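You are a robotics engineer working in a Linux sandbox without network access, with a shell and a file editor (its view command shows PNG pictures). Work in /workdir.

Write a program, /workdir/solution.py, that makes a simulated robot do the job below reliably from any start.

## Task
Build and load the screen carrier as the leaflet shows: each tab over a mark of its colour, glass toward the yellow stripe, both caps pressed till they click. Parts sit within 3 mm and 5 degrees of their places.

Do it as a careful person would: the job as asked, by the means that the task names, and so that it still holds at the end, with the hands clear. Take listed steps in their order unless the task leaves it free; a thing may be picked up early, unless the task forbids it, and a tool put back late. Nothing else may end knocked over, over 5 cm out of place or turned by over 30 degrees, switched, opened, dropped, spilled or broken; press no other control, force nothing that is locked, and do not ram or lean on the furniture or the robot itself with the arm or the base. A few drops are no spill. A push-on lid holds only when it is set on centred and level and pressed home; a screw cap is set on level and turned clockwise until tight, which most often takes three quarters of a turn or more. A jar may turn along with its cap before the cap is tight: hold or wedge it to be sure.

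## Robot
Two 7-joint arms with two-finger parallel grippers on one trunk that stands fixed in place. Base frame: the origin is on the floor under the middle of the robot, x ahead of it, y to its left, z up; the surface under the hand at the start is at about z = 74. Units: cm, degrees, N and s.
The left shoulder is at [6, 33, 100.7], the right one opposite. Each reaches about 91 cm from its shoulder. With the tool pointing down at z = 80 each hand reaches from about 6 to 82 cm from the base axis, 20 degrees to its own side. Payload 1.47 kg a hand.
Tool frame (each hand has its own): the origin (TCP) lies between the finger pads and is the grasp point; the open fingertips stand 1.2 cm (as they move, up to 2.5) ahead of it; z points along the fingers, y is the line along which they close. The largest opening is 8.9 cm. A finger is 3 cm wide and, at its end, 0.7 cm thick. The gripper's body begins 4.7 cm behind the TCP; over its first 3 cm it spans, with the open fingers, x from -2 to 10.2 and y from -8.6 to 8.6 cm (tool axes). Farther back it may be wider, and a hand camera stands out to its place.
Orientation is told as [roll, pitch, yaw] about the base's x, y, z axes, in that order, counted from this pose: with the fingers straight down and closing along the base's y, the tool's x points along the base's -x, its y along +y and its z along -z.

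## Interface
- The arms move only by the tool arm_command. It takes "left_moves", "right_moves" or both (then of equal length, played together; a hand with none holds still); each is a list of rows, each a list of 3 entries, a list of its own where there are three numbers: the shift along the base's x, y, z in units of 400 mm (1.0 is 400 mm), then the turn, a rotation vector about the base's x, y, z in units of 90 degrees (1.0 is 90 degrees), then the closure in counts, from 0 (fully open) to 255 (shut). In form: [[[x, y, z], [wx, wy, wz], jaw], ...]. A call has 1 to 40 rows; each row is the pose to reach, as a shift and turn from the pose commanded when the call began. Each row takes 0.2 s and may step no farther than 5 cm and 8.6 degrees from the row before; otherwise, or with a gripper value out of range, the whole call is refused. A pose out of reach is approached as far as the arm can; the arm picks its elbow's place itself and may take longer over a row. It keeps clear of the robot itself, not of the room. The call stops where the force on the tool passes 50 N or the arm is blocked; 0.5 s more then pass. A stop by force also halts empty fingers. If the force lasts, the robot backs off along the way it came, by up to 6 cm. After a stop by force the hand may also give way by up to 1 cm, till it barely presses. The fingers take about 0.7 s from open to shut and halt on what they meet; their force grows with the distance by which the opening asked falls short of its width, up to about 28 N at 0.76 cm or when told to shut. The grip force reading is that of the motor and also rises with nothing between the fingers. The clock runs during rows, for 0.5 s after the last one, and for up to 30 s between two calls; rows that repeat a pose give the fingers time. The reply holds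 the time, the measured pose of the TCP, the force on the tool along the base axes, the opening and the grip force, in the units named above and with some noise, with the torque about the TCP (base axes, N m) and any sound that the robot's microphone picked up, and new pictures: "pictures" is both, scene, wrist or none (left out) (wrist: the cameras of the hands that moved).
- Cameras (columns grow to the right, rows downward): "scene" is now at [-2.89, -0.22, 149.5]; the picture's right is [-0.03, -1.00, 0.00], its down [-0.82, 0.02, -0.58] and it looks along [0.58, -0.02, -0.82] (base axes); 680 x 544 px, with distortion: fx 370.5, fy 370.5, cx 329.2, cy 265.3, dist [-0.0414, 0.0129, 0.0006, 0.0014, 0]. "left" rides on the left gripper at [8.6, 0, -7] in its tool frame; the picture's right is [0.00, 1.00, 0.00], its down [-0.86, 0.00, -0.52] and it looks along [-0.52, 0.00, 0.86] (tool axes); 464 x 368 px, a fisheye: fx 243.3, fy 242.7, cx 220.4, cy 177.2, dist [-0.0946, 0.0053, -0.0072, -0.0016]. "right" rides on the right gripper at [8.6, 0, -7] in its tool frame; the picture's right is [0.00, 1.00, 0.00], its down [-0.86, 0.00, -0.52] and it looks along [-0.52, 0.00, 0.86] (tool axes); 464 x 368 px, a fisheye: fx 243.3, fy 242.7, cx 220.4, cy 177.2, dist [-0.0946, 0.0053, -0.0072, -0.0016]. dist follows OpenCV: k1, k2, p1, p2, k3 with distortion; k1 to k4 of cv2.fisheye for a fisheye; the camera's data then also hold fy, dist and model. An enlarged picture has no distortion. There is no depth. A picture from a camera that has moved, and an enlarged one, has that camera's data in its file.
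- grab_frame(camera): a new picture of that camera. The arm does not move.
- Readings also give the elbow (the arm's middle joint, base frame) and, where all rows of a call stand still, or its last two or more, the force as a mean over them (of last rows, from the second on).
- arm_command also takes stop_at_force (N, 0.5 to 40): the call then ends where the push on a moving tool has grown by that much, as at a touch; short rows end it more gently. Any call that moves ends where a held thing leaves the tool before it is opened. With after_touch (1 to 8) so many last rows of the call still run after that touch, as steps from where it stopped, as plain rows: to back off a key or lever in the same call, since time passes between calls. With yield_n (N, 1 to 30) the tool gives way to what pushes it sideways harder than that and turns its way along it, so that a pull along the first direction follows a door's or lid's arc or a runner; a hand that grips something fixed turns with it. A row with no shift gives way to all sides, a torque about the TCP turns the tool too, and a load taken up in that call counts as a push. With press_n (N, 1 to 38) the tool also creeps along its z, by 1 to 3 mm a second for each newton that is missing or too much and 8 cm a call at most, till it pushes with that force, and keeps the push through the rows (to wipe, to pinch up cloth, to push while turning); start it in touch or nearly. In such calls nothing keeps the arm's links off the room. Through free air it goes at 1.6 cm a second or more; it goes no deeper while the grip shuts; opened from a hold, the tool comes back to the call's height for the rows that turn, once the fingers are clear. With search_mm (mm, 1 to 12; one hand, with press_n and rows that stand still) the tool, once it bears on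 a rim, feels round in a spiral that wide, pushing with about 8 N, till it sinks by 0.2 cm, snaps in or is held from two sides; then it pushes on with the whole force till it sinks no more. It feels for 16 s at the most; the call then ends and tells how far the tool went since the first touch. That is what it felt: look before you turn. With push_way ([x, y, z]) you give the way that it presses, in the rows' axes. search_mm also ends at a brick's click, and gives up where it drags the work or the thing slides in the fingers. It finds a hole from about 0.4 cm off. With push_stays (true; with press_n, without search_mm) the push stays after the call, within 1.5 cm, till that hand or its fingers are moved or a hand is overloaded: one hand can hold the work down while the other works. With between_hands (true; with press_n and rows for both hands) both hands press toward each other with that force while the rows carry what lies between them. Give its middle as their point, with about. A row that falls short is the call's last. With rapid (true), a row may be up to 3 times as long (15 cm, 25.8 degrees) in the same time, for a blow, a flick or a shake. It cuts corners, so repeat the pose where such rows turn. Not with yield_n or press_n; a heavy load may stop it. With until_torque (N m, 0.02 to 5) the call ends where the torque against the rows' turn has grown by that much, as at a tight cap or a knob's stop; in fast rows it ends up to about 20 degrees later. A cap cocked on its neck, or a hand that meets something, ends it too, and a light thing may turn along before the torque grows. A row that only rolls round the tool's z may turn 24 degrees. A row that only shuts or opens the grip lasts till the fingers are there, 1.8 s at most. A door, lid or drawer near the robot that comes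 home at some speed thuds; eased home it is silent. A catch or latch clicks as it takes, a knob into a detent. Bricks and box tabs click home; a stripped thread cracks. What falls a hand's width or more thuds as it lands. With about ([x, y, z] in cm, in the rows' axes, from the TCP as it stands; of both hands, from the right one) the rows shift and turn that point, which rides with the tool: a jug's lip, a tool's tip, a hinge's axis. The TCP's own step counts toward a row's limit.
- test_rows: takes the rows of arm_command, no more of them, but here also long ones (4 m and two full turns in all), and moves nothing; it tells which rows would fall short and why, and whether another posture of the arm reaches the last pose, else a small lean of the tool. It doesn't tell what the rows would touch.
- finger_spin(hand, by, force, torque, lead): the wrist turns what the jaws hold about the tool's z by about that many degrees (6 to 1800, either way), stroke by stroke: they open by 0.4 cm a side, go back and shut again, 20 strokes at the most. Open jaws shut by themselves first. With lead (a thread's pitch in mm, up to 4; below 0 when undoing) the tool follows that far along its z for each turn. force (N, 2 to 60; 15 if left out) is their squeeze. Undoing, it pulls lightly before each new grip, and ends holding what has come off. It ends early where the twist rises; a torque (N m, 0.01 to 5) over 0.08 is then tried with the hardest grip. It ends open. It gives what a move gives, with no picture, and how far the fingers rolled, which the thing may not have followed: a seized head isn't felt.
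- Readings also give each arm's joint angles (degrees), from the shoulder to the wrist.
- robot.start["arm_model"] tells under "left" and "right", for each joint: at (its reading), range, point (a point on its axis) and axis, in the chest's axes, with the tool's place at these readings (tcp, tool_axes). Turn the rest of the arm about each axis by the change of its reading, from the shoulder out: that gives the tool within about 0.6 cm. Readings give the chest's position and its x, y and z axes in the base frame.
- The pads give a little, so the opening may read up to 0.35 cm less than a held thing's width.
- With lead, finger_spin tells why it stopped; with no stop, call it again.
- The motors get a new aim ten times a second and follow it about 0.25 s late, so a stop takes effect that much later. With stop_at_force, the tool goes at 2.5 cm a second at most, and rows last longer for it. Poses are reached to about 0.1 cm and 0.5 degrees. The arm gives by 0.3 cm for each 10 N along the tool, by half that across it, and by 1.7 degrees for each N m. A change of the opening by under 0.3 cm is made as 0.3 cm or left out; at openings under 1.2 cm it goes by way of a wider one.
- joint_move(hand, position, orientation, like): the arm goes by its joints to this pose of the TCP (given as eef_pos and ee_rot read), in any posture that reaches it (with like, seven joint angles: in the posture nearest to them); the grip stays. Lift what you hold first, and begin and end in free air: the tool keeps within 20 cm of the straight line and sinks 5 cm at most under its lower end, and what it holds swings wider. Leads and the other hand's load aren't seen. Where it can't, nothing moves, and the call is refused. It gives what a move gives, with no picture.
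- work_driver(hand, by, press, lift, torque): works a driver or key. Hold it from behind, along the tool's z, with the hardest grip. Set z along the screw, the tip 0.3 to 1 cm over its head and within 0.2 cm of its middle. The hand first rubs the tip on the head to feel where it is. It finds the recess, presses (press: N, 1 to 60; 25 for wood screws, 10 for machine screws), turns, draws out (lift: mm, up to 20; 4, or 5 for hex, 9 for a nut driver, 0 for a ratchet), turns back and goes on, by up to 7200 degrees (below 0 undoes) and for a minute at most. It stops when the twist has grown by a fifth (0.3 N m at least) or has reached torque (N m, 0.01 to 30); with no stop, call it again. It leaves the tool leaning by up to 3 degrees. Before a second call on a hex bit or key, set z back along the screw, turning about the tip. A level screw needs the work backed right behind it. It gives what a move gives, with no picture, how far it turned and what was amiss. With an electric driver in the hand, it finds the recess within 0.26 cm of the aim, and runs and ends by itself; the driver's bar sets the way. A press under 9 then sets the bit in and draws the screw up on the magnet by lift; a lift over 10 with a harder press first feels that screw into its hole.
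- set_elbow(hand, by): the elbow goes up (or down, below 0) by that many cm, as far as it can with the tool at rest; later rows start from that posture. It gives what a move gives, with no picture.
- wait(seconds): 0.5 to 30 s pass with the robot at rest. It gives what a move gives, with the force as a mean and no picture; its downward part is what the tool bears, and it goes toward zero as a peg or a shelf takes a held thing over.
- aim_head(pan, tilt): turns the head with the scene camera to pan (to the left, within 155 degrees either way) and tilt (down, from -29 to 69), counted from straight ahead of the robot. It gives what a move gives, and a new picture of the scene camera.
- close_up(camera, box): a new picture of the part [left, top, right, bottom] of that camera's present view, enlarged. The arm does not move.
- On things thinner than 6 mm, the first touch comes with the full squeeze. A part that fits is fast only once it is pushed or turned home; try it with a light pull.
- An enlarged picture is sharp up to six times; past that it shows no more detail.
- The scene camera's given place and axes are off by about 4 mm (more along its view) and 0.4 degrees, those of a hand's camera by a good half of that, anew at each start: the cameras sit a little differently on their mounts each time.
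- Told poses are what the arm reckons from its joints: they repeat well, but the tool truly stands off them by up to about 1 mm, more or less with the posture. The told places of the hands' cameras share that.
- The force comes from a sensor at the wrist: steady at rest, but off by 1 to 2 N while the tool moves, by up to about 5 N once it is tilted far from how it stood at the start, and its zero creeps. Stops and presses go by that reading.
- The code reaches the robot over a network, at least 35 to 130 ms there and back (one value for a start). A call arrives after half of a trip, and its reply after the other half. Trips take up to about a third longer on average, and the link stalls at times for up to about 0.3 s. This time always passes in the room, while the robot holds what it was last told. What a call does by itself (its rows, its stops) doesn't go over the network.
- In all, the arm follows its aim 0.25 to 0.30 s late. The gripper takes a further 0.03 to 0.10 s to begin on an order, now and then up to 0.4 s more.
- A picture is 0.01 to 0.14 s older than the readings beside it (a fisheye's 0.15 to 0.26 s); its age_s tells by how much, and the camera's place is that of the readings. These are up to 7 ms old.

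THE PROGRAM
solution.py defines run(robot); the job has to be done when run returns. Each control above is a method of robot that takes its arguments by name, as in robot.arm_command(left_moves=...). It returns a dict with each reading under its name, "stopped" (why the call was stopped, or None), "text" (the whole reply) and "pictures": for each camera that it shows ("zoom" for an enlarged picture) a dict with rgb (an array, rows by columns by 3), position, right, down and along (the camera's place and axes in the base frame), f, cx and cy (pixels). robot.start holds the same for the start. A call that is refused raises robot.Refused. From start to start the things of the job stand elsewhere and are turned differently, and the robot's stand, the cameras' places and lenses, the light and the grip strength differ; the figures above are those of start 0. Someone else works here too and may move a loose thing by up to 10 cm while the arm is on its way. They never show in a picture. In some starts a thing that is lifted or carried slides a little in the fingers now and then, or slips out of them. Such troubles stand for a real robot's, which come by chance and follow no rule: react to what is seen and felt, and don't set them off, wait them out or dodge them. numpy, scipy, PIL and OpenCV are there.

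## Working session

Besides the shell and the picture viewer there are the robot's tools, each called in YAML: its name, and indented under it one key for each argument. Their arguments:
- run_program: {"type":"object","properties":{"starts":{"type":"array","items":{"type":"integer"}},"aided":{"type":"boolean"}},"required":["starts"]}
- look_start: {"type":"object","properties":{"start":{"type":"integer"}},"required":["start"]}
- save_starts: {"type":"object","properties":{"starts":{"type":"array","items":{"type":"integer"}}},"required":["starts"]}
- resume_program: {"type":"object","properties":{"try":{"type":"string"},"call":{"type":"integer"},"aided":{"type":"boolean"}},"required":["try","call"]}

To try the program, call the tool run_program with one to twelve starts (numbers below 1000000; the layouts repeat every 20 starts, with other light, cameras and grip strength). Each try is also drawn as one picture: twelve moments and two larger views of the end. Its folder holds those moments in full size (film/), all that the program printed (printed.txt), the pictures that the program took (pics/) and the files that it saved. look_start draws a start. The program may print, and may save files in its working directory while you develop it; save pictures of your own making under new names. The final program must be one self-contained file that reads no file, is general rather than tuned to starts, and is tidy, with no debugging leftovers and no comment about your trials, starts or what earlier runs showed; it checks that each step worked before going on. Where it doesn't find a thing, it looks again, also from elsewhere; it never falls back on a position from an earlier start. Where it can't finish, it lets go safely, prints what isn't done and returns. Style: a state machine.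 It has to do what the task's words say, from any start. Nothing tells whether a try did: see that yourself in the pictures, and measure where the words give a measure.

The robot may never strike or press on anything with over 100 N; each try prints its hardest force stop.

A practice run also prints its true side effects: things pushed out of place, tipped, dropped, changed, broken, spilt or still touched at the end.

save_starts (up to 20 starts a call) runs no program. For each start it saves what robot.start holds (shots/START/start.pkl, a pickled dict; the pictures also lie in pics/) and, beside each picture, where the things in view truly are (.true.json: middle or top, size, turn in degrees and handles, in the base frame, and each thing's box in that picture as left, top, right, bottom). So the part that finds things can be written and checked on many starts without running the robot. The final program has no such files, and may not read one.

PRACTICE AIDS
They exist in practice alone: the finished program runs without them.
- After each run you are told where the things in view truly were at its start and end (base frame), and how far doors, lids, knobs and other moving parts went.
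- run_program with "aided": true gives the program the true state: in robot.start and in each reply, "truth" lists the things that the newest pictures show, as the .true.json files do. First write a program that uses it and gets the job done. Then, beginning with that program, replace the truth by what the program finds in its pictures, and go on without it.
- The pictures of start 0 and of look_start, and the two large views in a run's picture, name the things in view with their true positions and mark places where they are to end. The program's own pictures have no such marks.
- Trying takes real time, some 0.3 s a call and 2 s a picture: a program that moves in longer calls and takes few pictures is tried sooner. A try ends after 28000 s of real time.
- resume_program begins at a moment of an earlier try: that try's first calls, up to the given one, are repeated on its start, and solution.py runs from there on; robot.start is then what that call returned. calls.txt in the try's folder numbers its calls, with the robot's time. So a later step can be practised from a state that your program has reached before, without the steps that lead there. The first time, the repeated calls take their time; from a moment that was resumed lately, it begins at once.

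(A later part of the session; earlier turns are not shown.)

```bash
cd /workdir && cat src/c_parts.py src/d_arm.py
```

```text
# ---------------------------------------------------------------- the things

SLOTS = np.linspace(-7.2, 7.2, 7)
SLOT_COLOURS = ["green"] * 3 + ["purple"] * 2 + ["red"] * 2
TAB_PLACES = {"green": 5.6, "purple": 3.0, "red": -5.0}
TAB_HEIGHTS = {"green": 1.3, "purple": 1.5, "red": 1.7}
HOLDER_SLOTS = np.linspace(-8.7, 8.7, 7)
PIN_SPACING = 9.4
GROOVE = 8.6
LEAFLET_LEAN = frame(pitch=35.0)
BASE_SIZE = np.array([22.8, 21.0, 1.6])


def box(x, y, low, high, length, width):
    return np.array([x - length / 2, y - width / 2, low]), np.array([x + length / 2, y + width / 2, high])


def grips(offsets, tilts):
    return list(itertools.product(offsets, (0, 180), tilts))


@dataclass(eq=False)
class Kind:
    """The looks of a kind of part and the ways to handle it."""
    name: str
    size: tuple             # length, width and height of its body
    rest: float             # height of its top over the table, where it waits
    patches: list           # for searching by colour
    edges: np.ndarray       # for fitting
    extras: list = field(default_factory=list)      # boxes of what stands out from the body
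    depth: float = 0.0      # how far the fingers reach down past its top
    openings: tuple = ()    # of the fingers, to take it and to let it go
    entry: float = 0.0      # how far it slides into its seat
    grips: list = field(default_factory=list)       # offset along it, yaw and tilt of the hand
    turns: tuple = (0,)     # about its upright axis, that leave it the same
    least: float = 0.6      # score from which a search takes it for found

    @property
    def is_screen(self):
        return self in SCREENS.values()

    @property
    def tab(self):
        """Where along a screen its tab stands."""
        return TAB_PLACES[self.name.split()[0]]

    @property
    def headings(self):
        """Those that a search has to try."""
        return [0] if self is CAP else range(0, 360 // len(self.turns), 2)

    @property
    def boxes(self):
        length, width, height = self.size
        return [box(0, 0, -height, 0, length, width), *self.extras]


def base_kind():
    length, width, height = BASE_SIZE
    marks = [(colour, u, TAB_PLACES[colour]) for u, colour in zip(SLOTS, SLOT_COLOURS)]
    patches = [patch(colour, 1.0, u + np.array([-0.4, 0.4]), v + np.array([-1.1, 1.1]), height)
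               for colour, u, v in marks]
    patches.append(patch("yellow", 2.0, -10.77, np.linspace(-7, 7, 6), height))
    edges = [outline(rectangle(u, v, height, 1.6, 3.2), colour, wall=False) for colour, u, v in marks]
    edges.append(edge((-10.28, -7.2, height), (-10.28, 7.2, height), "yellow", wall=False))
    edges.append(outline(rectangle(0, 0, height, length, width), "dark", spacing=0.7))
    return Kind("base", (length, width, 0.0), 0.0, patches, np.vstack(edges),
                [box(0, 0, 0, height, length, width)])


def panel_kind():
    mouths = [(-10.1, -8.7), *((u - 0.455, u + 0.455) for u in SLOTS), (8.7, 10.1)]
    edges = [edge((-10.6, -0.55, 0), (10.6, -0.55, 0), "blue"),
             edge((10.6, -0.5, 0), (10.6, 0.25, 0), "blue", spacing=0.15),
             edge((-10.6, 0.25, 0), (-10.6, -0.5, 0), "blue", spacing=0.15)]
    for low, high in mouths:
        edges += [edge((low, -0.08, 0), (low, 0.28, 0), "blue", wall=False),
                  edge((high, 0.28, 0), (high, -0.08, 0), "blue", wall=False)]
    for (_, low), (high, _) in zip(mouths, mouths[1:]):
        edges.append(edge((high, 0.55, -0.45), (low, 0.55, -0.45), "blue"))
    ribs = np.linspace(-8.4, 8.4, 8)
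    patches = [patch("blue", 2.0, np.linspace(-10.3, 10.3, 12), -0.3, (0.0, -2.0, -4.5)),
               patch("blue", 1.0, ribs, 0.3, 0.0),
               patch("blue", -1.0, (-11.3, 11.3), -0.2, 0.0),
               patch("blue", -1.0, ribs, (-1.1, 1.1), 0.0)]
    return Kind("side panel", (21.2, 1.1, 6.6), 7.1, patches, np.vstack(edges), depth=3.2,
                openings=(2.3, 2.1), entry=1.1, grips=grips((0.0, -2.5, 2.5), (0, 10, 20, 30)))


def rail_kind():
    edges = [outline(rectangle(0, 0, 0, 20.0, 0.81), "orange"),
             edge((10, -0.3, 0), (10, 0.3, 0), "orange", spacing=0.1),
             edge((-10, 0.3, 0), (-10, -0.3, 0), "orange", spacing=0.1)]
    along = np.linspace(-9.6, 9.6, 10)
    patches = [patch("orange", 2.0, along, 0.0, (0.0, -1.0, -2.0)),
               patch("orange", -1.0, (-10.6, 10.6), 0.0, 0.0),
               patch("orange", -1.0, along, (-0.9, 0.9), 0.0)]
    return Kind("cross rail", (20.0, 0.8, 3.5), 4.0, patches, np.vstack(edges),
                [box(0, 0, 0, 2.1, 0.9, 0.9)], depth=2.2, openings=(2.2, 1.7), entry=1.4,
                grips=grips((1.0, 3.5, 5.5), (0, 10, 20, 30)), turns=(0, 180), least=0.55)


def screen_kind(colour):
    place, top = TAB_PLACES[colour], TAB_HEIGHTS[colour]
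    corners = np.array([(place - 1.1, 0.19, 0.1), (place - 1.1, 0.19, top),
                        (place + 1.1, 0.19, top), (place + 1.1, 0.19, 0.1)])
    edges = []
    for start, end, outward in zip(corners, corners[1:], [(-1, 0, 0), (0, 0, 1), (1, 0, 0)]):
        edges.append(edge(start, end, colour, wall=False, spacing=0.2))
        edges[-1][:, 6:9] = outward
    patches = [patch(colour, 2.0, place + np.array([-0.7, 0.0, 0.7]), 0.2, (0.3, top - 0.4)),
               patch(colour, -1.0, place + np.array([-1.6, 1.6]), 0.2, (0.3, top - 0.4))]
    return Kind(f"{colour} screen", (16.4, 0.3, 7.4), 8.0, patches, np.vstack(edges),
                [box(place, 0.19, 0, top, 2.2, 0.1)], depth=1.7, openings=(1.5, 0.95), entry=5.5,
                grips=grips((0.0, -0.3, 0.3, -2.0, 2.0), (0, 10, 20)))


def bar_kind():
    edges = [outline(rectangle(0, 0, 0, 22.0, 2.4), "any"),
             edge((11, -1, 0), (11, 1, 0), "any", spacing=0.2),
             edge((-11, 1, 0), (-11, -1, 0), "any", spacing=0.2)]
    edges += [outline(circle(x, 0, 0, 0.515)[::-1], "any", wall=False) for x in (-PIN_SPACING, PIN_SPACING)]
    along = np.linspace(-10.5, 10.5, 8)
    patches = [patch("grey", 3.0, along, (-0.7, 0.7), 0.0),
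               patch("table", 1.0, along, (-2.4, 2.4), -0.5),
               patch("grey", -1.0, along, (-2.0, 2.0), -0.5),
               patch("grey", -0.7, (-11.8, 11.8), (-0.5, 0.5), -0.5)]
    return Kind("keeper bar", (22.0, 2.4, 1.0), 1.0, patches, np.vstack(edges), depth=0.88,
                openings=(4.0, 3.1), entry=2.1, grips=grips((-3.0,), (0, 10, 20, 30)), turns=(0, 180), least=0.75)


def cap_kind():
    def ring(tint, weight, radius, z):
        return tint, weight / 8, np.array(circle(0, 0, z, radius, 8))

    patches = [ring("white", 2.0, 0.6, 0.0), ring("white", -1.0, 1.6, 0.0), ring("table", 1.0, 2.4, -0.8)]
    return Kind("cap", (2.2, 2.2, 1.7), 1.7, patches, outline(circle(0, 0, -0.12, 1.085, 16), "light", wall=False),
                depth=1.55, openings=(4.0, 3.2), entry=1.1, grips=grips((0.0,), (0, 15, 30, 40)), turns=range(0, 360, 15), least=0.88)


def holder_kind():
    """The screens' holder, with x along the screens. Its patches are those of a full one."""
    along = np.linspace(-7.5, 7.5, 5)
    patches = [patch("dark", 3.0, along, HOLDER_SLOTS, 7.8),
               patch("table", -1.0, (-8.6, 8.6), np.linspace(-10.3, 10.3, 5), 2.2),
               patch("table", -1.0, along, (-10.3, 10.3), 2.2),
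               patch("dark", -1.0, (-9.4, 9.4), HOLDER_SLOTS, 7.8),
               patch("dark", -1.0, along, (-10.2, 10.2), 7.8),
               patch("table", 1.0, (-10.0, 10.0), np.linspace(-10, 10, 5), 0.0),
               patch("table", 1.0, along, (-11.8, 11.8), 0.0)]
    for colour, place in TAB_PLACES.items():
        tabs = [side * place + x for side in (-1, 1) for x in (-0.8, 0.8)]
        patches += [patch(colour, 5.0, tabs, HOLDER_SLOTS, 8.8),
                    patch(colour, -5.0, tabs, HOLDER_SLOTS + 1.45, 8.8)]
    return Kind("screen holder", (18.0, 21.5, 0.0), 0.0, patches,
                outline(rectangle(0, 0, 2.2, 18.0, 21.5), "any", spacing=0.7), [box(0, 0, 0, 2.2, 18.0, 21.5)])


def leaflet_kind():
    """The leaflet's board, told by the two large drawings at its foot. It leans back."""
    paper = (-18.0, -14.2, -5.8, -2.0, 2.0, 5.0, 15.5, 18.0)
    patches = [patch("dark", 2.0, 0.0, (-12.5, -11.0, -9.0, -7.5, 9.0, 10.5), (2.2, 4.0, 6.0)),
               patch("dark", -2.0, 0.0, paper, (2.2, 4.0, 6.0)),
               patch("table", -2.0, 0.0, paper, (0.6, 4.0, 6.0)),
               patch("table", 1.0, 0.0, paper, -1.5)]
    patches = [(tint, weight, carry(LEAFLET_LEAN, points).round(2)) for tint, weight, points in patches]
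    return Kind("leaflet", (0.0, 42.0, 0.0), 0.0, patches, np.zeros((0, 13)), [box(5.0, 0, 0, 33.0, 10.0, 42.0)])


BASE, HOLDER, LEAFLET = base_kind(), holder_kind(), leaflet_kind()
PANEL, RAIL, BAR, CAP = panel_kind(), rail_kind(), bar_kind(), cap_kind()
SCREENS = {colour: screen_kind(colour) for colour in TAB_PLACES}


@dataclass(eq=False)
class Part:
    """A part and its pose: in the robot's frame while it is loose, else in that of what bears it."""
    kind: Kind
    pose: np.ndarray


def boxes_of(parts, pose=np.eye(4)):
    return [(pose @ part.pose, *each) for part in parts for each in part.kind.boxes]


def edges_of(parts):
    return np.vstack([moved_edges(part.kind.edges, part.pose) for part in parts])


def patches_of(parts):
    return [(tint, weight, carry(part.pose, points).round(2))
            for part in parts for tint, weight, points in part.kind.patches]


def screens_in_holder(picture, holder):
    """Reads each slot's colour and which way its screen faces from the tabs."""
    screens = []
    for slot, turn, kind in itertools.product(HOLDER_SLOTS, (0, 180), SCREENS.values()):
        pose = frame(0.0, slot, kind.rest, turn)
        tint, _, points = kind.patches[0]
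        share = lookup(picture.tint(tint), picture.project(carry(holder @ pose, points))[None]).mean()
        screens.append((share, Part(kind, pose)))
    best = [max(screens[k:k + 6], key=lambda pair: pair[0]) for k in range(0, len(screens), 6)]
    return [part for share, part in best if share > 0.25]


def leaflet_steps():
    """The parts in the leaflet's order, each with its pose in the finished carrier."""
    return ([Part(PANEL, frame(0, 8.35, 7.13, 180)), Part(PANEL, frame(0, -8.35, 7.13))]
            + [Part(RAIL, frame(u, 0, 9.3, 90)) for u in (PIN_SPACING, -PIN_SPACING)]
            + [Part(SCREENS[colour], frame(u, 0, 9.0, 90))
               for u, colour in zip(SLOTS[::-1], SLOT_COLOURS[::-1])]
            + [Part(BAR, frame(0, 0, 10.3))]
            + [Part(CAP, frame(u, 0, 12.0)) for u in (PIN_SPACING, -PIN_SPACING)])


# ---------------------------------------------------------------- arms

SHOULDERS = {"left": np.array([6.0, 33.0, 100.7]), "right": np.array([6.0, -33.0, 100.7])}
UPPER_ARM, FOREARM, FOREARM_BEND = 29.77, 35.11, np.radians(12.75)
WRIST_BACK, WRIST_ASIDE = 24.7, 7.6
STRETCH = 64.2
IMPOSSIBLE = 100.0
FULL_OPENING, SHUT = 8.89, 255
FINGERTIP = 2.5
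CAMERA = np.array([8.6, 0.0, -7.0])
CLEAR_HEIGHT = TABLE + 12.6


def posture(hand, tools):
    """With the elbow up: shoulder-to-wrist distance, wrist bend, and wrist roll (0 to 360)."""
    def dot(a, b):
        return np.sum(a * b, axis=-1, keepdims=True)

    reach, along, across = tools[..., :3, 3] - SHOULDERS[hand], tools[..., :3, 2], tools[..., :3, 0]
    forearm = unit(reach * (1, 1, 0))
    for _ in range(4):
        aside = unit(forearm - along * dot(forearm, along))
        span = reach - WRIST_BACK * along - WRIST_ASIDE * aside
        stretch = np.sqrt(dot(span, span))
        cosine = (stretch ** 2 + FOREARM ** 2 - UPPER_ARM ** 2) / (2 * stretch * FOREARM)
        slope = np.arcsin(span[..., 2:] / stretch) - np.arccos(np.clip(cosine, -1, 1)) - FOREARM_BEND
        forearm = np.cos(slope) * unit(span * (1, 1, 0)) + np.sin(slope) * (0, 0, 1)
    bend = np.degrees(np.arccos(np.clip(dot(forearm, along), -1, 1)))
    roll = np.degrees(np.arctan2(dot(np.cross(aside, across), along), -dot(aside, across))) % 360.0
    return stretch[..., 0], bend[..., 0], roll[..., 0]


def strain(hand, tools):
    """How awkward tool poses are for the arm; IMPOSSIBLE or more if it can't take them."""
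    stretch, bend, roll = posture(hand, tools)
    room = np.minimum(roll, 360.0 - roll)
    beyond = np.maximum(0.0, np.max([stretch - STRETCH, (18.0 - bend) / 5, (12.0 - room) / 5], axis=0))
    return (np.maximum(0.0, stretch - 63.0) + np.maximum(0.0, 30.0 - bend) / 6
            + (np.maximum(0.0, 45.0 - room) / 18) ** 2 + IMPOSSIBLE * (beyond + (beyond > 0)))


def within_reach(hand, tool, limit=STRETCH):
    """The pose, drawn level toward the shoulder until the arm reaches it."""
    for _ in range(8):
        excess = posture(hand, tool)[0] - limit
        if excess <= 0:
            break
        tool = shifted(tool, unit((SHOULDERS[hand] - tool[:3, 3]) * (1, 1, 0)) * (excess + 0.02))
    return tool


def gripper_boxes(opening):
    """What the gripper hides from its own camera, as boxes in the tool's frame."""
    half, tip = opening / 2, np.interp(opening, (2.4, 6.8, FULL_OPENING), (FINGERTIP, 1.9, 1.2))
    boxes = [box(0.0, 0.0, -8.0, -4.6, 8.8, 13.0)]
    for side in (-1, 1):
        boxes += [box(0.0, side * (half + 0.8), tip - 4.3, tip + 0.25, 3.5, 1.75),
                  box(0.0, side * (0.8 * half + 1.5), -5.0, tip - 3.6, 4.0, 0.4 * half + 2.8),
                  box(0.0, side * 5.0, -5.0, -3.3, 4.0, 7.2)]
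    return boxes


class Arm:
    """One arm with its gripper and camera. It keeps track of the pose that was last commanded."""

    def __init__(self, link, hand):
        self.link, self.hand = link, hand
        self.jaw = 0
        self.aim = self.pose
        self.camera_correction = np.eye(4)

    def look(self):
        data = self.link.call("grab_frame", camera=self.hand)["pictures"][self.hand]
        return Picture(data, self.camera_correction).behind([(self.pose, *each) for each in gripper_boxes(self.opening)])

    def reading(self, name):
        return self.link.readings[f"{self.hand}_{name}"]

    @property
    def pose(self):
        roll, pitch, yaw = self.reading("ee_rot")
        return frame(*self.reading("eef_pos"), yaw, pitch, roll) @ DOWN

    @property
    def opening(self):
        return self.reading("opening")

    @property
    def force(self):
        return np.array(self.reading("wrist_force"))

    @property
    def twisted(self):
        """Whether the shoulder has turned so far that it will soon be at its end."""
        return max(np.abs(self.reading("joint angles"))[[0, 2]]) > 140.0

    def unwound(self, tool, roll):
        """The pose's six numbers, with the yaw counted the way that the wrist can turn."""
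        numbers = unframe(tool @ DOWN)
        guide = bearing(tool[:3, 3] - SHOULDERS[self.hand]) + roll
        numbers[3] = guide + wrap(numbers[3] - guide)
        return numbers

    def steps(self, waypoints, pace):
        last_joint = self.reading("joint angles")[6]
        here = self.unwound(self.aim, 180 + (last_joint if self.hand == "left" else -last_joint))
        poses = []
        for tool in waypoints:
            there = unframe(tool @ DOWN)
            there[3] = here[3] + wrap(there[3] - here[3])
            if abs(there[3] - here[3]) > 3.0:
                there = self.unwound(tool, posture(self.hand, tool)[2])
            change = there - here
            count = int(max(1, np.ceil(np.linalg.norm(change[:3]) / pace),
                            np.ceil(np.abs(change[3:]).sum() / 8.0)))
            poses += [frame(*(here + change * k / count)) @ DOWN for k in range(1, count + 1)]
            here = there
        return poses

    def play(self, poses, **options):
        """Sends the poses as rows. Returns why the arm stopped, or None."""
        while poses:
            rows = []
            for tool in poses[:40]:
                turn = Rotation.from_matrix(tool[:3, :3] @ self.aim[:3, :3].T).as_rotvec(degrees=True)
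                if np.linalg.norm(turn) > 170.0:
                    break
                shift = tool[:3, 3] - self.aim[:3, 3]
                rows.append([(shift / 40.0).tolist(), (turn / 90.0).tolist(), self.jaw])
            way, poses = [self.aim, *poses[:len(rows)]], poses[len(rows):]
            reply = self.link.call("arm_command", **{f"{self.hand}_moves": rows}, **options)
            self.aim, stopped = way[-1], reply["stopped"]
            if not stopped and "out of reach" in reply["text"] and not self.is_at(self.aim):
                stopped = "out of reach"
            if stopped and "row's line" in stopped:
                start, end = min(zip(way, way[1:]), key=lambda row: self.error(row[1])[0])
                line = unit((end - start)[:3, 3])
                self.aim = shifted(end, line * ((self.pose - end)[:3, 3] @ line))
            elif stopped or "press_n" in options:
                self.aim = self.pose
            if stopped and "left the tool" in stopped and self.jaw == SHUT:
                raise Dropped
            if stopped:
                return stopped
        return None

    def set_jaw(self, opening):
        self.jaw = int(round(SHUT * (1 - min(opening, FULL_OPENING) / FULL_OPENING)))

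    def grip(self, opening, by=(0.0, 0.0, 0.0)):
        """Sets the opening (0 squeezes), with a small shift of the tool if asked."""
        self.set_jaw(opening)
        self.play([shifted(self.aim, by)] * 2)

    def move(self, *waypoints, pace=3.0, rest=1, **options):
        poses = self.steps(waypoints, pace)
        return self.play(poses + poses[-1:] * rest, **options)

    def feel(self, *waypoints, force, pace=0.5):
        """Moves slowly through the poses. Tells whether it met that force on the way."""
        return self.move(*waypoints, pace=pace, rest=0, stop_at_force=force) is not None

    def error(self, tool):
        """Distance and angle from the measured pose to this one."""
        turn = Rotation.from_matrix(tool[:3, :3] @ self.pose[:3, :3].T).magnitude()
        return np.linalg.norm(tool[:3, 3] - self.pose[:3, 3]), np.degrees(turn)

    def is_at(self, tool):
        apart, angle = self.error(tool)
        return apart < 0.5 and angle < 2.0

    def settle(self, tool):
        """Trims the pose in free air. Moves go by steps of 0.1 cm and 0.5 degrees, so less is left."""
        shift = (tool - self.pose)[:3, 3]
        turn = Rotation.from_matrix(tool[:3, :3] @ self.pose[:3, :3].T).as_rotvec(degrees=True)
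        shift, turn = shift * (np.abs(shift) > 0.07), turn * (np.abs(turn) > 0.35)
        if shift.any() or turn.any():
            trimmed = shifted(self.aim, shift)
            trimmed[:3, :3] = Rotation.from_rotvec(turn, degrees=True).as_matrix() @ trimmed[:3, :3]
            self.move(trimmed, rest=0)
        self.aim = tool

    def travel(self, tool, hang=FINGERTIP, opening=None):
        """Goes up, over everything on the table and down to the pose.

        hang is how far the fingers or their load reach below the tool point.
        """
        if opening is not None:
            self.set_jaw(opening)
        if abs(self.reading("joint angles")[2]) > 40.0 and self.jaw != SHUT:
            self.link.call("set_elbow", hand=self.hand, by=20.0)
        for attempt in range(3):
            height = CLEAR_HEIGHT + hang + 3.0 * attempt
            apart, angle = self.error(tool)
            if distance(tool, self.pose) < 1.5 and angle < 5.0:
                way = [tool]
            else:
                way = [raised(end, max(0.0, height - end[2, 3])) for end in (self.aim, tool)] + [tool]
                way = [within_reach(self.hand, way[0]), within_reach(self.hand, way[1]), tool]
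            poses = self.steps(way, 3.0)
            poses = [within_reach(self.hand, pose, STRETCH + 0.3) if pose[2, 3] > height - 0.01 else pose
                     for pose in poses]
            stopped = self.play(poses + poses[-1:] * 2)
            if self.is_at(tool) and (attempt or not self.twisted):
                return
            self.aim = self.pose
            if self.twisted or attempt and stopped == "out of reach":
                self.unwind(within_reach(self.hand, raised(tool, max(0.0, height + 5 - tool[2, 3]))))
        raise Trouble(f"the {self.hand} arm does not get to where it is needed")

    def unwind(self, tool):
        """Takes a fresh posture at this pose, going by the joints."""
        self.move(within_reach(self.hand, raised(self.aim, max(0.0, tool[2, 3] - self.aim[2, 3]))))
        x, y, z, yaw, pitch, roll = unframe(tool @ DOWN).tolist()
        side = 1.0 if self.hand == "left" else -1.0
        _, bend, wrist = posture(self.hand, tool)
        like = [-side * bearing(tool[:3, 3] - SHOULDERS[self.hand]), 20.0, 0.0, 100.0, 0.0, bend,
                side * (wrist - 180.0)]
        try:
            self.link.call("joint_move", hand=self.hand, position=[x, y, z],
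                           orientation=[roll, pitch, yaw], like=[float(v) for v in like])
        except self.link.robot.Refused:
            pass
        self.aim = self.pose

    def park(self, hang=FINGERTIP):
        side = np.sign(SHOULDERS[self.hand][1])
        place = frame(36.0, 57.0 * side, 102.0, 180.0 + 40.0 * side) @ DOWN
        if distance(self.pose, place) > 1.0:
            self.travel(place, hang)


class Link:
    """The connection to the robot, with its newest readings and the sounds that it has heard."""

    def __init__(self, robot):
        self.robot = robot
        self.readings = dict(robot.start)
        self.sounds = []

    def call(self, control, **arguments):
        reply = getattr(self.robot, control)(**arguments)
        self.readings.update(reply)
        self.sounds += re.findall(r"\w+", " ".join(re.findall(r"heard:(.*)", reply["text"])))
        return reply
```

```bash
cd /workdir && cat src/e_plan.py src/f_bench.py
```

```text
# ---------------------------------------------------------------- choosing grips

HOVER = 0.8
LONGEST_DRAG = 4.2
HOOK_OPENING = 6.8


def grip_pose(offset, depth, yaw, tilt):
    """The tool's pose in a part's frame, with the fingers' lowest corner that deep."""
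    tips = frame(offset, 0.0, 1.5 * np.sin(np.radians(tilt)) - depth, yaw, tilt)
    return tips @ frame(z=FINGERTIP) @ DOWN


def hand_points(opening):
    """Points on the fingers, the gripper's body and its camera, in the tool's frame."""
    half = opening / 2
    rings = [((-1.5, 1.5), (half, half + 0.7), 2.5), ((-1.5, 1.5), (half + 1.4,), 1.6),
             ((-1.5, 1.5), (half + 2.6,), -1.8), ((-2.0, 2.0), (7.5,), -4.0),
             ((-3.5, 4.0), (0.0, 6.0), -7.0), ((-4.5,), (0.0, 5.0), -13.0), ((8.0, 11.5), (0.0, 3.0), -5.0)]
    return np.array([(x, side * y, z) for xs, ys, z in rings for x in xs for y in ys for side in (-1, 1)])


def crowding(tools, opening, obstacles):
    """For each tool pose, how far the hand would get into the margin round the obstacles."""
    points = np.einsum("...ij,nj->...ni", tools[..., :3, :3], hand_points(opening)) + tools[..., None, :3, 3]
    worst = np.zeros(tools.shape[:-2])
    for pose, low, high in obstacles:
        local = carry(inverse(pose), points)
        worst = np.maximum(worst, 0.8 + np.minimum(local - low, high - local).min(-1).max(-1))
    return worst


def tab_clash(tools, screens):
    """For each tool pose, how far the fingers would get into the margin beside a screen's tab."""
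    worst = np.zeros(tools.shape[:-2])
    for screen, depth in itertools.product(screens, (0.8, -0.7)):
        x, y, _ = np.moveaxis(carry(inverse(screen.pose), tools[..., :3, 3] + depth * tools[..., :3, 2]), -1, 0)
        worst = np.maximum(worst, (3.1 - np.abs(x - screen.kind.tab)) * (np.abs(y) < 3.6))
    return worst


@dataclass
class Plan:
    cost: float
    hand: str
    grip: np.ndarray        # the tool in the frame of the part where it waits
    seat_grip: np.ndarray   # the tool in the frame of the part's seat
    depth: float


def plan_transfer(kind, source, target, obstacles=(), screens=()):
    """The easiest way to take a part from one pose to the other without changing the grip."""
    holds = np.array([grip_pose(offset, kind.depth, yaw, tilt) for offset, yaw, tilt in kind.grips])
    holds = np.array([frame(yaw=turn) for turn in kind.turns])[:, None] @ holds
    awkward = np.array([0.035 * tilt + 0.2 * abs(offset) + 0.3 * (offset * np.cos(np.radians(yaw)) > 0)
                        for offset, yaw, tilt in kind.grips])
    taking, setting = source @ holds, target @ holds
    crowded = 4 * crowding(taking, kind.openings[0], obstacles) ** 2
    screens = [*screens, Part(kind, source)] if kind.is_screen else []
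    plans = []
    for hand in SHOULDERS:
        take = crowded + 10 * tab_clash(taking, screens) ** 2 + np.maximum(strain(hand, taking), strain(hand, raised(taking, 2.0)))
        put = 10 * tab_clash(setting, screens) ** 2 + np.maximum(
            strain(hand, setting), strain(hand, raised(setting, kind.entry + HOVER)))
        if kind is BAR:
            put[1:] = np.inf    # the fingers must come down on the side that has no tall tabs
        across = SHOULDERS[hand][1] * (source - target)[1, 3] < 0
        costs = take.min(axis=0) + put.min(axis=0) + awkward + 0.4 * across
        best = costs.argmin()
        plans.append(Plan(costs[best], hand, holds[take[:, best].argmin(), best],
                          holds[put[:, best].argmin(), best], kind.depth))
    return min(plans, key=lambda plan: plan.cost)


def plan_kind(sources, targets, obstacles=(), screens=()):
    """Shares parts of one kind out among their seats. Returns (part, seat, plan) for each."""
    plans = [[plan_transfer(source.kind, source.pose, target.pose, obstacles, screens) for source in sources]
             for target in targets]
    pairs = zip(*linear_sum_assignment([[plan.cost for plan in row] for row in plans]))
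    return [(sources[j], targets[i], plans[i][j]) for i, j in pairs]


def cost_of_job(base, loose, steps):
    total = 0.0
    for kind in {part.kind for part in loose}:
        seats = [Part(kind, base @ step.pose) for step in steps if step.kind is kind]
        total += sum(plan.cost for *_, plan in plan_kind([part for part in loose if part.kind is kind], seats))
    return total


def plan_view(hand, eye, place, now, obstacles):
    """The easiest tool pose that has the hand's camera near the eye and the place well in view."""
    out = bearing(place - SHOULDERS[hand])
    tools = np.array([frame(*(eye - back * direction(out)), out, -tilt, side) @ frame(yaw=roll) @ DOWN @ frame(*-CAMERA)
                      for back in (0, 4, 8, 12, 16) for tilt in (0, 15, 30) for side in (-15, 0, 15)
                      for roll in range(60, 301, 30)])
    x, y, z = ((inverse(tools) @ [*place, 1.0])[:, :3] - CAMERA).T
    askew = (np.degrees(np.arctan2(x, z)) + 17.0) ** 2 / 100 + np.degrees(np.arctan2(y, z)) ** 2 / 600
    moved = np.linalg.norm(tools[:, :3, :3] @ CAMERA + tools[:, :3, 3] - eye, axis=1)
    turned = Rotation.from_matrix(tools[:, :3, :3] @ now[:3, :3].T).magnitude()
    costs = strain(hand, tools) + askew + 0.25 * moved + 0.3 * turned + 10 * crowding(tools, FULL_OPENING, obstacles) ** 2
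    return tools[costs.argmin()]


def plan_slide(picture, base, loose, steps):
    """The shift of the base toward the robot that makes the job easiest; it may be none."""
    def cost(shift):
        return cost_of_job(shifted(base, shift + (0.7, 0.0, 0.0)), loose, steps)

    options = [(cost(np.zeros(3)), np.zeros(3))]
    for lean in (-20, -10, 0, 10, 20):
        way = -direction(heading(far_edge(base)) + lean)
        for length in range(room_to_slide(picture, base, way), 2, -2):
            effort = 3.0 + 0.25 * length + abs(lean) / 30
            if effort < min(total for total, _ in options):
                options.append((effort + cost(length * way), length * way))
    return min(options, key=lambda option: option[0])[1]


def plan_hook(base, slide, obstacles):
    """The hand and its poses for drawing the base along by its far edge.

    The hand leans less as it comes nearer, and rolls about the line on which it touches.
    """
    edge, way = far_edge(base), unit(slide)
    along = -np.linalg.norm((edge - base)[:3, 3]) * (way @ edge[:3, 1]) / abs(way @ edge[:3, 0])
    touch = edge @ frame(0.7, np.clip(along, -5.0, 5.0), BASE_SIZE[2])
    lengths = np.linspace(0.0, np.linalg.norm(slide) + 1.0, int(np.linalg.norm(slide) / 1.5) + 2)
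    tilts = np.array([np.linspace(first, last, len(lengths))
                      for first in range(10, 46, 5) for last in range(5, first + 1, 5)])
    hooks = np.array([[shifted(touch, way * length) @ frame(yaw=180.0, pitch=tilt) @ DOWN @ frame(1.5, 0.0, -0.6)
                       for length, tilt in zip(lengths, row)] for row in tilts])
    awkward = 4 * crowding(hooks, HOOK_OPENING, obstacles) ** 2 + 0.03 * tilts
    costs = {hand: (strain(hand, hooks) + awkward).sum(axis=1) + 0.05 * np.ptp(tilts, axis=1) for hand in SHOULDERS}
    hand = min(costs, key=lambda hand: costs[hand].min())
    return hand, hooks[costs[hand].argmin()]


def plan_drag(holder, screens):
    """The shift of the holder that brings its farthest screen within reach; it may be none."""
    def excess(lift):
        return max(min(posture(hand, raised(screen.pose @ grip_pose(0.0, screen.kind.depth, 0, 0), lift))[0]
                       for hand in SHOULDERS) for screen in screens) - STRETCH

    length = min(LONGEST_DRAG, excess(9.2) + 1.0) * (excess(2.0) > -0.8)
    return -np.sign(holder[0, 1]) * holder[:3, 1] * length


def plan_drag_grip(screens):
    """The nearest screen, and a deep grip on its middle."""
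    screen = min(screens, key=lambda screen: screen.pose[0, 3])
    holds = [grip_pose(0.0, 3.5, yaw, 0) for yaw in (0, 180)]
    plans = [Plan(strain(hand, screen.pose @ hold), hand, hold, hold, 3.5) for hand in SHOULDERS for hold in holds]
    return screen, min(plans, key=lambda plan: plan.cost)


def far_edge(base):
    """The middle of the base's far edge, as a pose whose x points away from the robot."""
    turn = 90 * round(-heading(base) / 90)
    return base @ frame(yaw=turn) @ frame(BASE_SIZE[turn // 90 % 2] / 2)


def room_to_slide(picture, base, way):
    """How far the base can slide this way before it meets something or the table's edge."""
    length, width, _ = BASE_SIZE
    rim = carry(base, outline(rectangle(0, 0, 0, length + 0.6, width + 0.6), "any", spacing=1.0)[:, :3])
    for step in range(1, 25):
        points = rim + step * way
        outside = np.any(np.abs(carry(inverse(base), points)[:, :2]) > BASE_SIZE[:2] / 2 + 1.2, axis=1)
        outside &= (points - base[:3, 3]) @ way > 0
        if np.sum(lookup(picture.tint("table"), picture.project(points)[None])[0, outside] < 0.3) > 1:
            return step - 1
    return 24


def slanted(seat, kind, spacing, steps):
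    """Poses over a seat, each by a shift along the part and the lifts of two points at its foot."""
    height = kind.size[2]
    return [seat @ frame(shift, 0.0, (front + back) / 2 - height, pitch=np.degrees((back - front) / spacing))
            @ frame(z=height) for shift, front, back in steps]


def panel_way(seat):
    """A panel's front end goes into the groove first, and along it to its end."""
    return slanted(seat, PANEL, PANEL.size[0],
                   [(-0.4, 1.8, 2.6), (-0.4, 0.55, 1.45), (0.2, 0.55, 1.45), (0.2, 0.55, 0.55), (0, 0.4, 0.4), (0, 0, 0)])


def rail_way(seat, front, back):
    """A rail's way onto two panels whose tops stand off their places by so much along it.

    Its front notch takes one panel and pushes it over, till the other notch is above the second.
    """
    return slanted(seat, RAIL, 2 * GROOVE,
                   [(front, 2.0, 3.0), (front, 0.75, 1.75), (back, 0.75, 1.75), (back, 0.75, 0.75), (0, 0.7, 0.7), (0, 0, 0)])
# ---------------------------------------------------------------- what is where

LEVEL = (0.5, 0.5, 0.0, 3.0, 0.0, 0.0)
FROM_AFAR = (1.0, 1.0, 1.0, 3.0, 0.3, 0.3)
TABLE_MIDDLE, TABLE_REACH = np.array([62.0, 0.0, TABLE]), (38.0, 68.0)
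SURE = 0.5


def look_for(picture, patches, edges, guess, reach, turns, freedom=LEVEL, cell=0.2):
    """Searches round the guess by colour, then fits the edges. Returns None if they don't agree."""
    for _, pose in search(picture, patches, guess[:3, 3], reach, heading(guess) + np.array(turns), cell):
        sight = fit(picture, edges, pose, freedom, 3 * cell)
        if sight.support > SURE:
            return sight
    return None


def see_load(picture, kind, tool, held):
    """The part's pose in the tool's frame, for it may have slid down or turned between the fingers."""
    if kind.is_screen or kind is CAP:
        return held
    pinch = inverse(held) @ frame(z=1.5)
    guesses = [tool @ held @ pinch @ frame(pitch=pitch) @ inverse(pinch) @ frame(z=-slid)
               for slid in (0.0, 0.6, 1.2) for pitch in (0.0, -4.0, 4.0) if slid or not pitch]
    sights = [fit(picture, kind.edges, guess, (0.2, 0.05, 0.4, 0.3, 3.0, 0.0), 0.3) for guess in guesses]
    best = max(sights, key=lambda sight: sight.support + 0.1 * (sight is sights[0]))
    return inverse(tool) @ best.pose if best.support > SURE else held


class Bench:
    """What is known of the things on the table, and how pictures bring it up to date."""

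    def __init__(self):
        self.todo, self.built, self.loose = leaflet_steps(), [], []
        self.base = self.holder = self.leaflet = None
        self.vacant = []    # parts that a closer look did not bear out

    def carrier(self):
        return [Part(BASE, np.eye(4)), *self.built]

    @property
    def panels_lean(self):
        """They do so in their grooves till a rail holds them."""
        return not any(part.kind is RAIL for part in self.built)

    def screens(self):
        return [part for part in self.loose if part.kind.is_screen]

    def standing_screens(self):
        """Those in the holder and those in the carrier."""
        return self.screens() + [Part(part.kind, self.base @ part.pose) for part in self.built if part.kind.is_screen]

    def missing(self, kind):
        return sum(step.kind is kind for step in self.todo) - sum(part.kind is kind for part in self.loose)

    def obstacles(self):
        standing = [Part(kind, pose) for kind, pose in ((HOLDER, self.holder), (LEAFLET, self.leaflet))
                    if pose is not None]
        return boxes_of(self.carrier(), self.base) + boxes_of(standing)

    def forget(self, part):
        self.loose.remove(part)
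        self.vacant.append(part)

    def find_base(self, picture, guess, reach, turns, cell=0.4):
        frame_parts = [part for part in self.carrier() if part.kind in (BASE, PANEL, RAIL)]
        for _, pose in search(picture, patches_of(frame_parts), guess[:3, 3], reach,
                              heading(guess) + np.array(turns), cell, least=0.2):
            return self.follow_base(picture, pose) or self.follow_base(picture, pose, FROM_AFAR)
        return False

    def follow_base(self, picture, guess, freedom=LEVEL):
        """Refines the carrier's pose from a picture that shows it close to the guess."""
        rigid = [part for part in self.carrier() if part.kind in (BASE, PANEL, RAIL)]
        rigid = rigid[:1] if self.panels_lean else rigid
        sight = fit(picture.behind(boxes_of(self.built, guess)), edges_of(rigid), guess, freedom, 0.5)
        if sight.support > SURE:
            self.base = levelled(sight.pose, TABLE)
        return sight.support > SURE

    def place_holder(self, pose):
        for screen in self.screens():
            screen.pose = pose @ inverse(self.holder) @ screen.pose
        self.holder = pose

    def stock(self):
        return [Part(screen.kind, inverse(self.holder) @ screen.pose) for screen in self.screens()]

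    def find_holder(self, picture):
        rim = [each for each in HOLDER.patches if each[0] == "table"]
        patches = HOLDER.patches if self.holder is None else rim + patches_of(self.stock())
        for _, pose in search(picture, patches, TABLE_MIDDLE, TABLE_REACH, np.arange(0, 360, 2), 0.3, 4, (8, 8), 0.1):
            if distance(pose, self.base) > 16:
                self.holder = pose
                self.loose = [part for part in self.loose if not part.kind.is_screen]
                self.loose += [Part(part.kind, pose @ part.pose) for part in screens_in_holder(picture, pose)]
                return

    def take_stock(self, picture):
        """Looks for those things whose places are not known."""
        picture = picture.behind(boxes_of(self.built, self.base))
        if self.leaflet is None:
            for _, pose in search(picture, LEAFLET.patches, (self.base[0, 3] + 28, 0.0, TABLE), (16, 30),
                                  np.arange(-30, 31, 2), 0.4, least=0.55):
                self.leaflet = pose @ frame(x=-1.5) @ LEAFLET_LEAN
        if any(self.missing(kind) for kind in SCREENS.values()):
            self.find_holder(picture)
        for kind in filter(self.missing, (PANEL, RAIL, BAR, CAP)):
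            for _, pose in search(picture, kind.patches, TABLE_MIDDLE + (0, 0, kind.rest), TABLE_REACH, kind.headings,
                                  min(0.3, kind.size[0] / 11), 6, (kind.size[0], 2.5), kind.least):
                known = [part.pose for part in self.loose + self.vacant if part.kind is kind]
                if self.missing(kind) > 0 and all(distance(pose, each) > 2.0 for each in known):
                    self.loose.append(Part(kind, pose))

    def follow_part(self, picture, part):
        """Refines a loose part's pose from close by. Tells whether it is still there."""
        kind = part.kind
        turns, leeway = ([0], 0.0) if kind is CAP else (range(-6, 7), 2.0)
        sight = look_for(picture, kind.patches, kind.edges, part.pose, 1.8, turns, (0.5, 0.5, 0, leeway, 0, 0), 0.1)
        if sight:
            part.pose = sight.pose
        return sight is not None

    def follow_screen(self, picture, screen):
        """Refines the poses of the holder and of a screen in it.

        Returns how far the screen's top leans off its slot, or None if they are not there.
        """
        stock = self.stock()
        yaw = heading(along_lines(picture, raised(self.holder, 5.0), 16.0, 21.0, np.arange(-5, 5.1, 0.25)))
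        for _, pose in search(picture, patches_of(stock), self.holder[:3, 3], 1.4, [yaw], 0.1):
            holder = fit(picture.behind(boxes_of(stock, pose)), edges_of([Part(HOLDER, np.eye(4)), *stock]),
                         pose, (0.5, 0.5, 0, 0, 0, 0), 0.6)
            if holder.support > SURE / 2:
                self.place_holder(holder.pose)
                tab = fit(picture, screen.kind.edges, screen.pose, (0.3, 0.6, 0, 0, 0, 0), 0.7)
                if tab.support > SURE:
                    along, across, _ = (inverse(screen.pose) @ tab.pose)[:3, 3]
                    screen.pose = screen.pose @ frame(x=along)
                    return 0.85 * across * screen.pose[:3, 1]
        return None

    def see_panel(self, picture, seat):
        """The best fit of a panel that stands in its groove and may lean."""
        return max((fit(picture, PANEL.edges, self.base @ seat.pose @ frame(y=lean), (0.15, 0.3, 0, 0.3, 0, 0), 0.25)
                    for lean in (0.0, 0.3, 0.6)), key=lambda sight: sight.support * sight.matches.expected)

    def sits(self, picture, seat):
        """Whether the picture shows the part down in its seat."""
        self.follow_base(picture.behind(boxes_of([seat], self.base)), self.base)
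        picture, target = picture.behind(boxes_of(self.built, self.base)), self.base @ seat.pose
        if seat.kind is PANEL:
            target = self.see_panel(picture, seat).pose
        sight = fit(picture, seat.kind.edges, target, (0.2, 0.1, 0.3, 0.3, 1.0, 0.0), 0.4)
        _, _, height, _, pitch, _ = unframe(inverse(target) @ sight.pose)
        return sight.support > SURE and abs(height) < 0.4 and abs(pitch) < 2.5

    def way_in(self, picture, seat):
        """The poses by which a part goes from above its seat into it, as the picture shows the carrier."""
        kind, target = seat.kind, self.base @ seat.pose
        if kind is RAIL and self.panels_lean:
            front, back = ((self.see_panel(picture, panel).pose - self.base @ panel.pose)[:3, 3] @ target[:3, 0]
                           for panel in sorted(self.built[:2], key=lambda panel: -panel.pose[1, 3]))
            return rail_way(target, *np.clip((0.85 * front, 1.15 * back), -0.52, 0.52))
        if kind is PANEL:
            return panel_way(target)
        if kind in (BAR, CAP):
            hidden = picture.behind(boxes_of(self.built, self.base))
            far, near = (fit(hidden, RAIL.edges, self.base @ rail.pose, (0.1, 0.1, 0, 0.3, 0, 0), 0.3).pose[:3, 3]
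                         for rail in self.built[2:4])
            place = (far + near) / 2 + (far - near) * seat.pose[0, 3] / (2 * PIN_SPACING)
            target = frame(*place[:2], target[2, 3], bearing(far - near))
        return [raised(target, kind.entry + HOVER), target]
```

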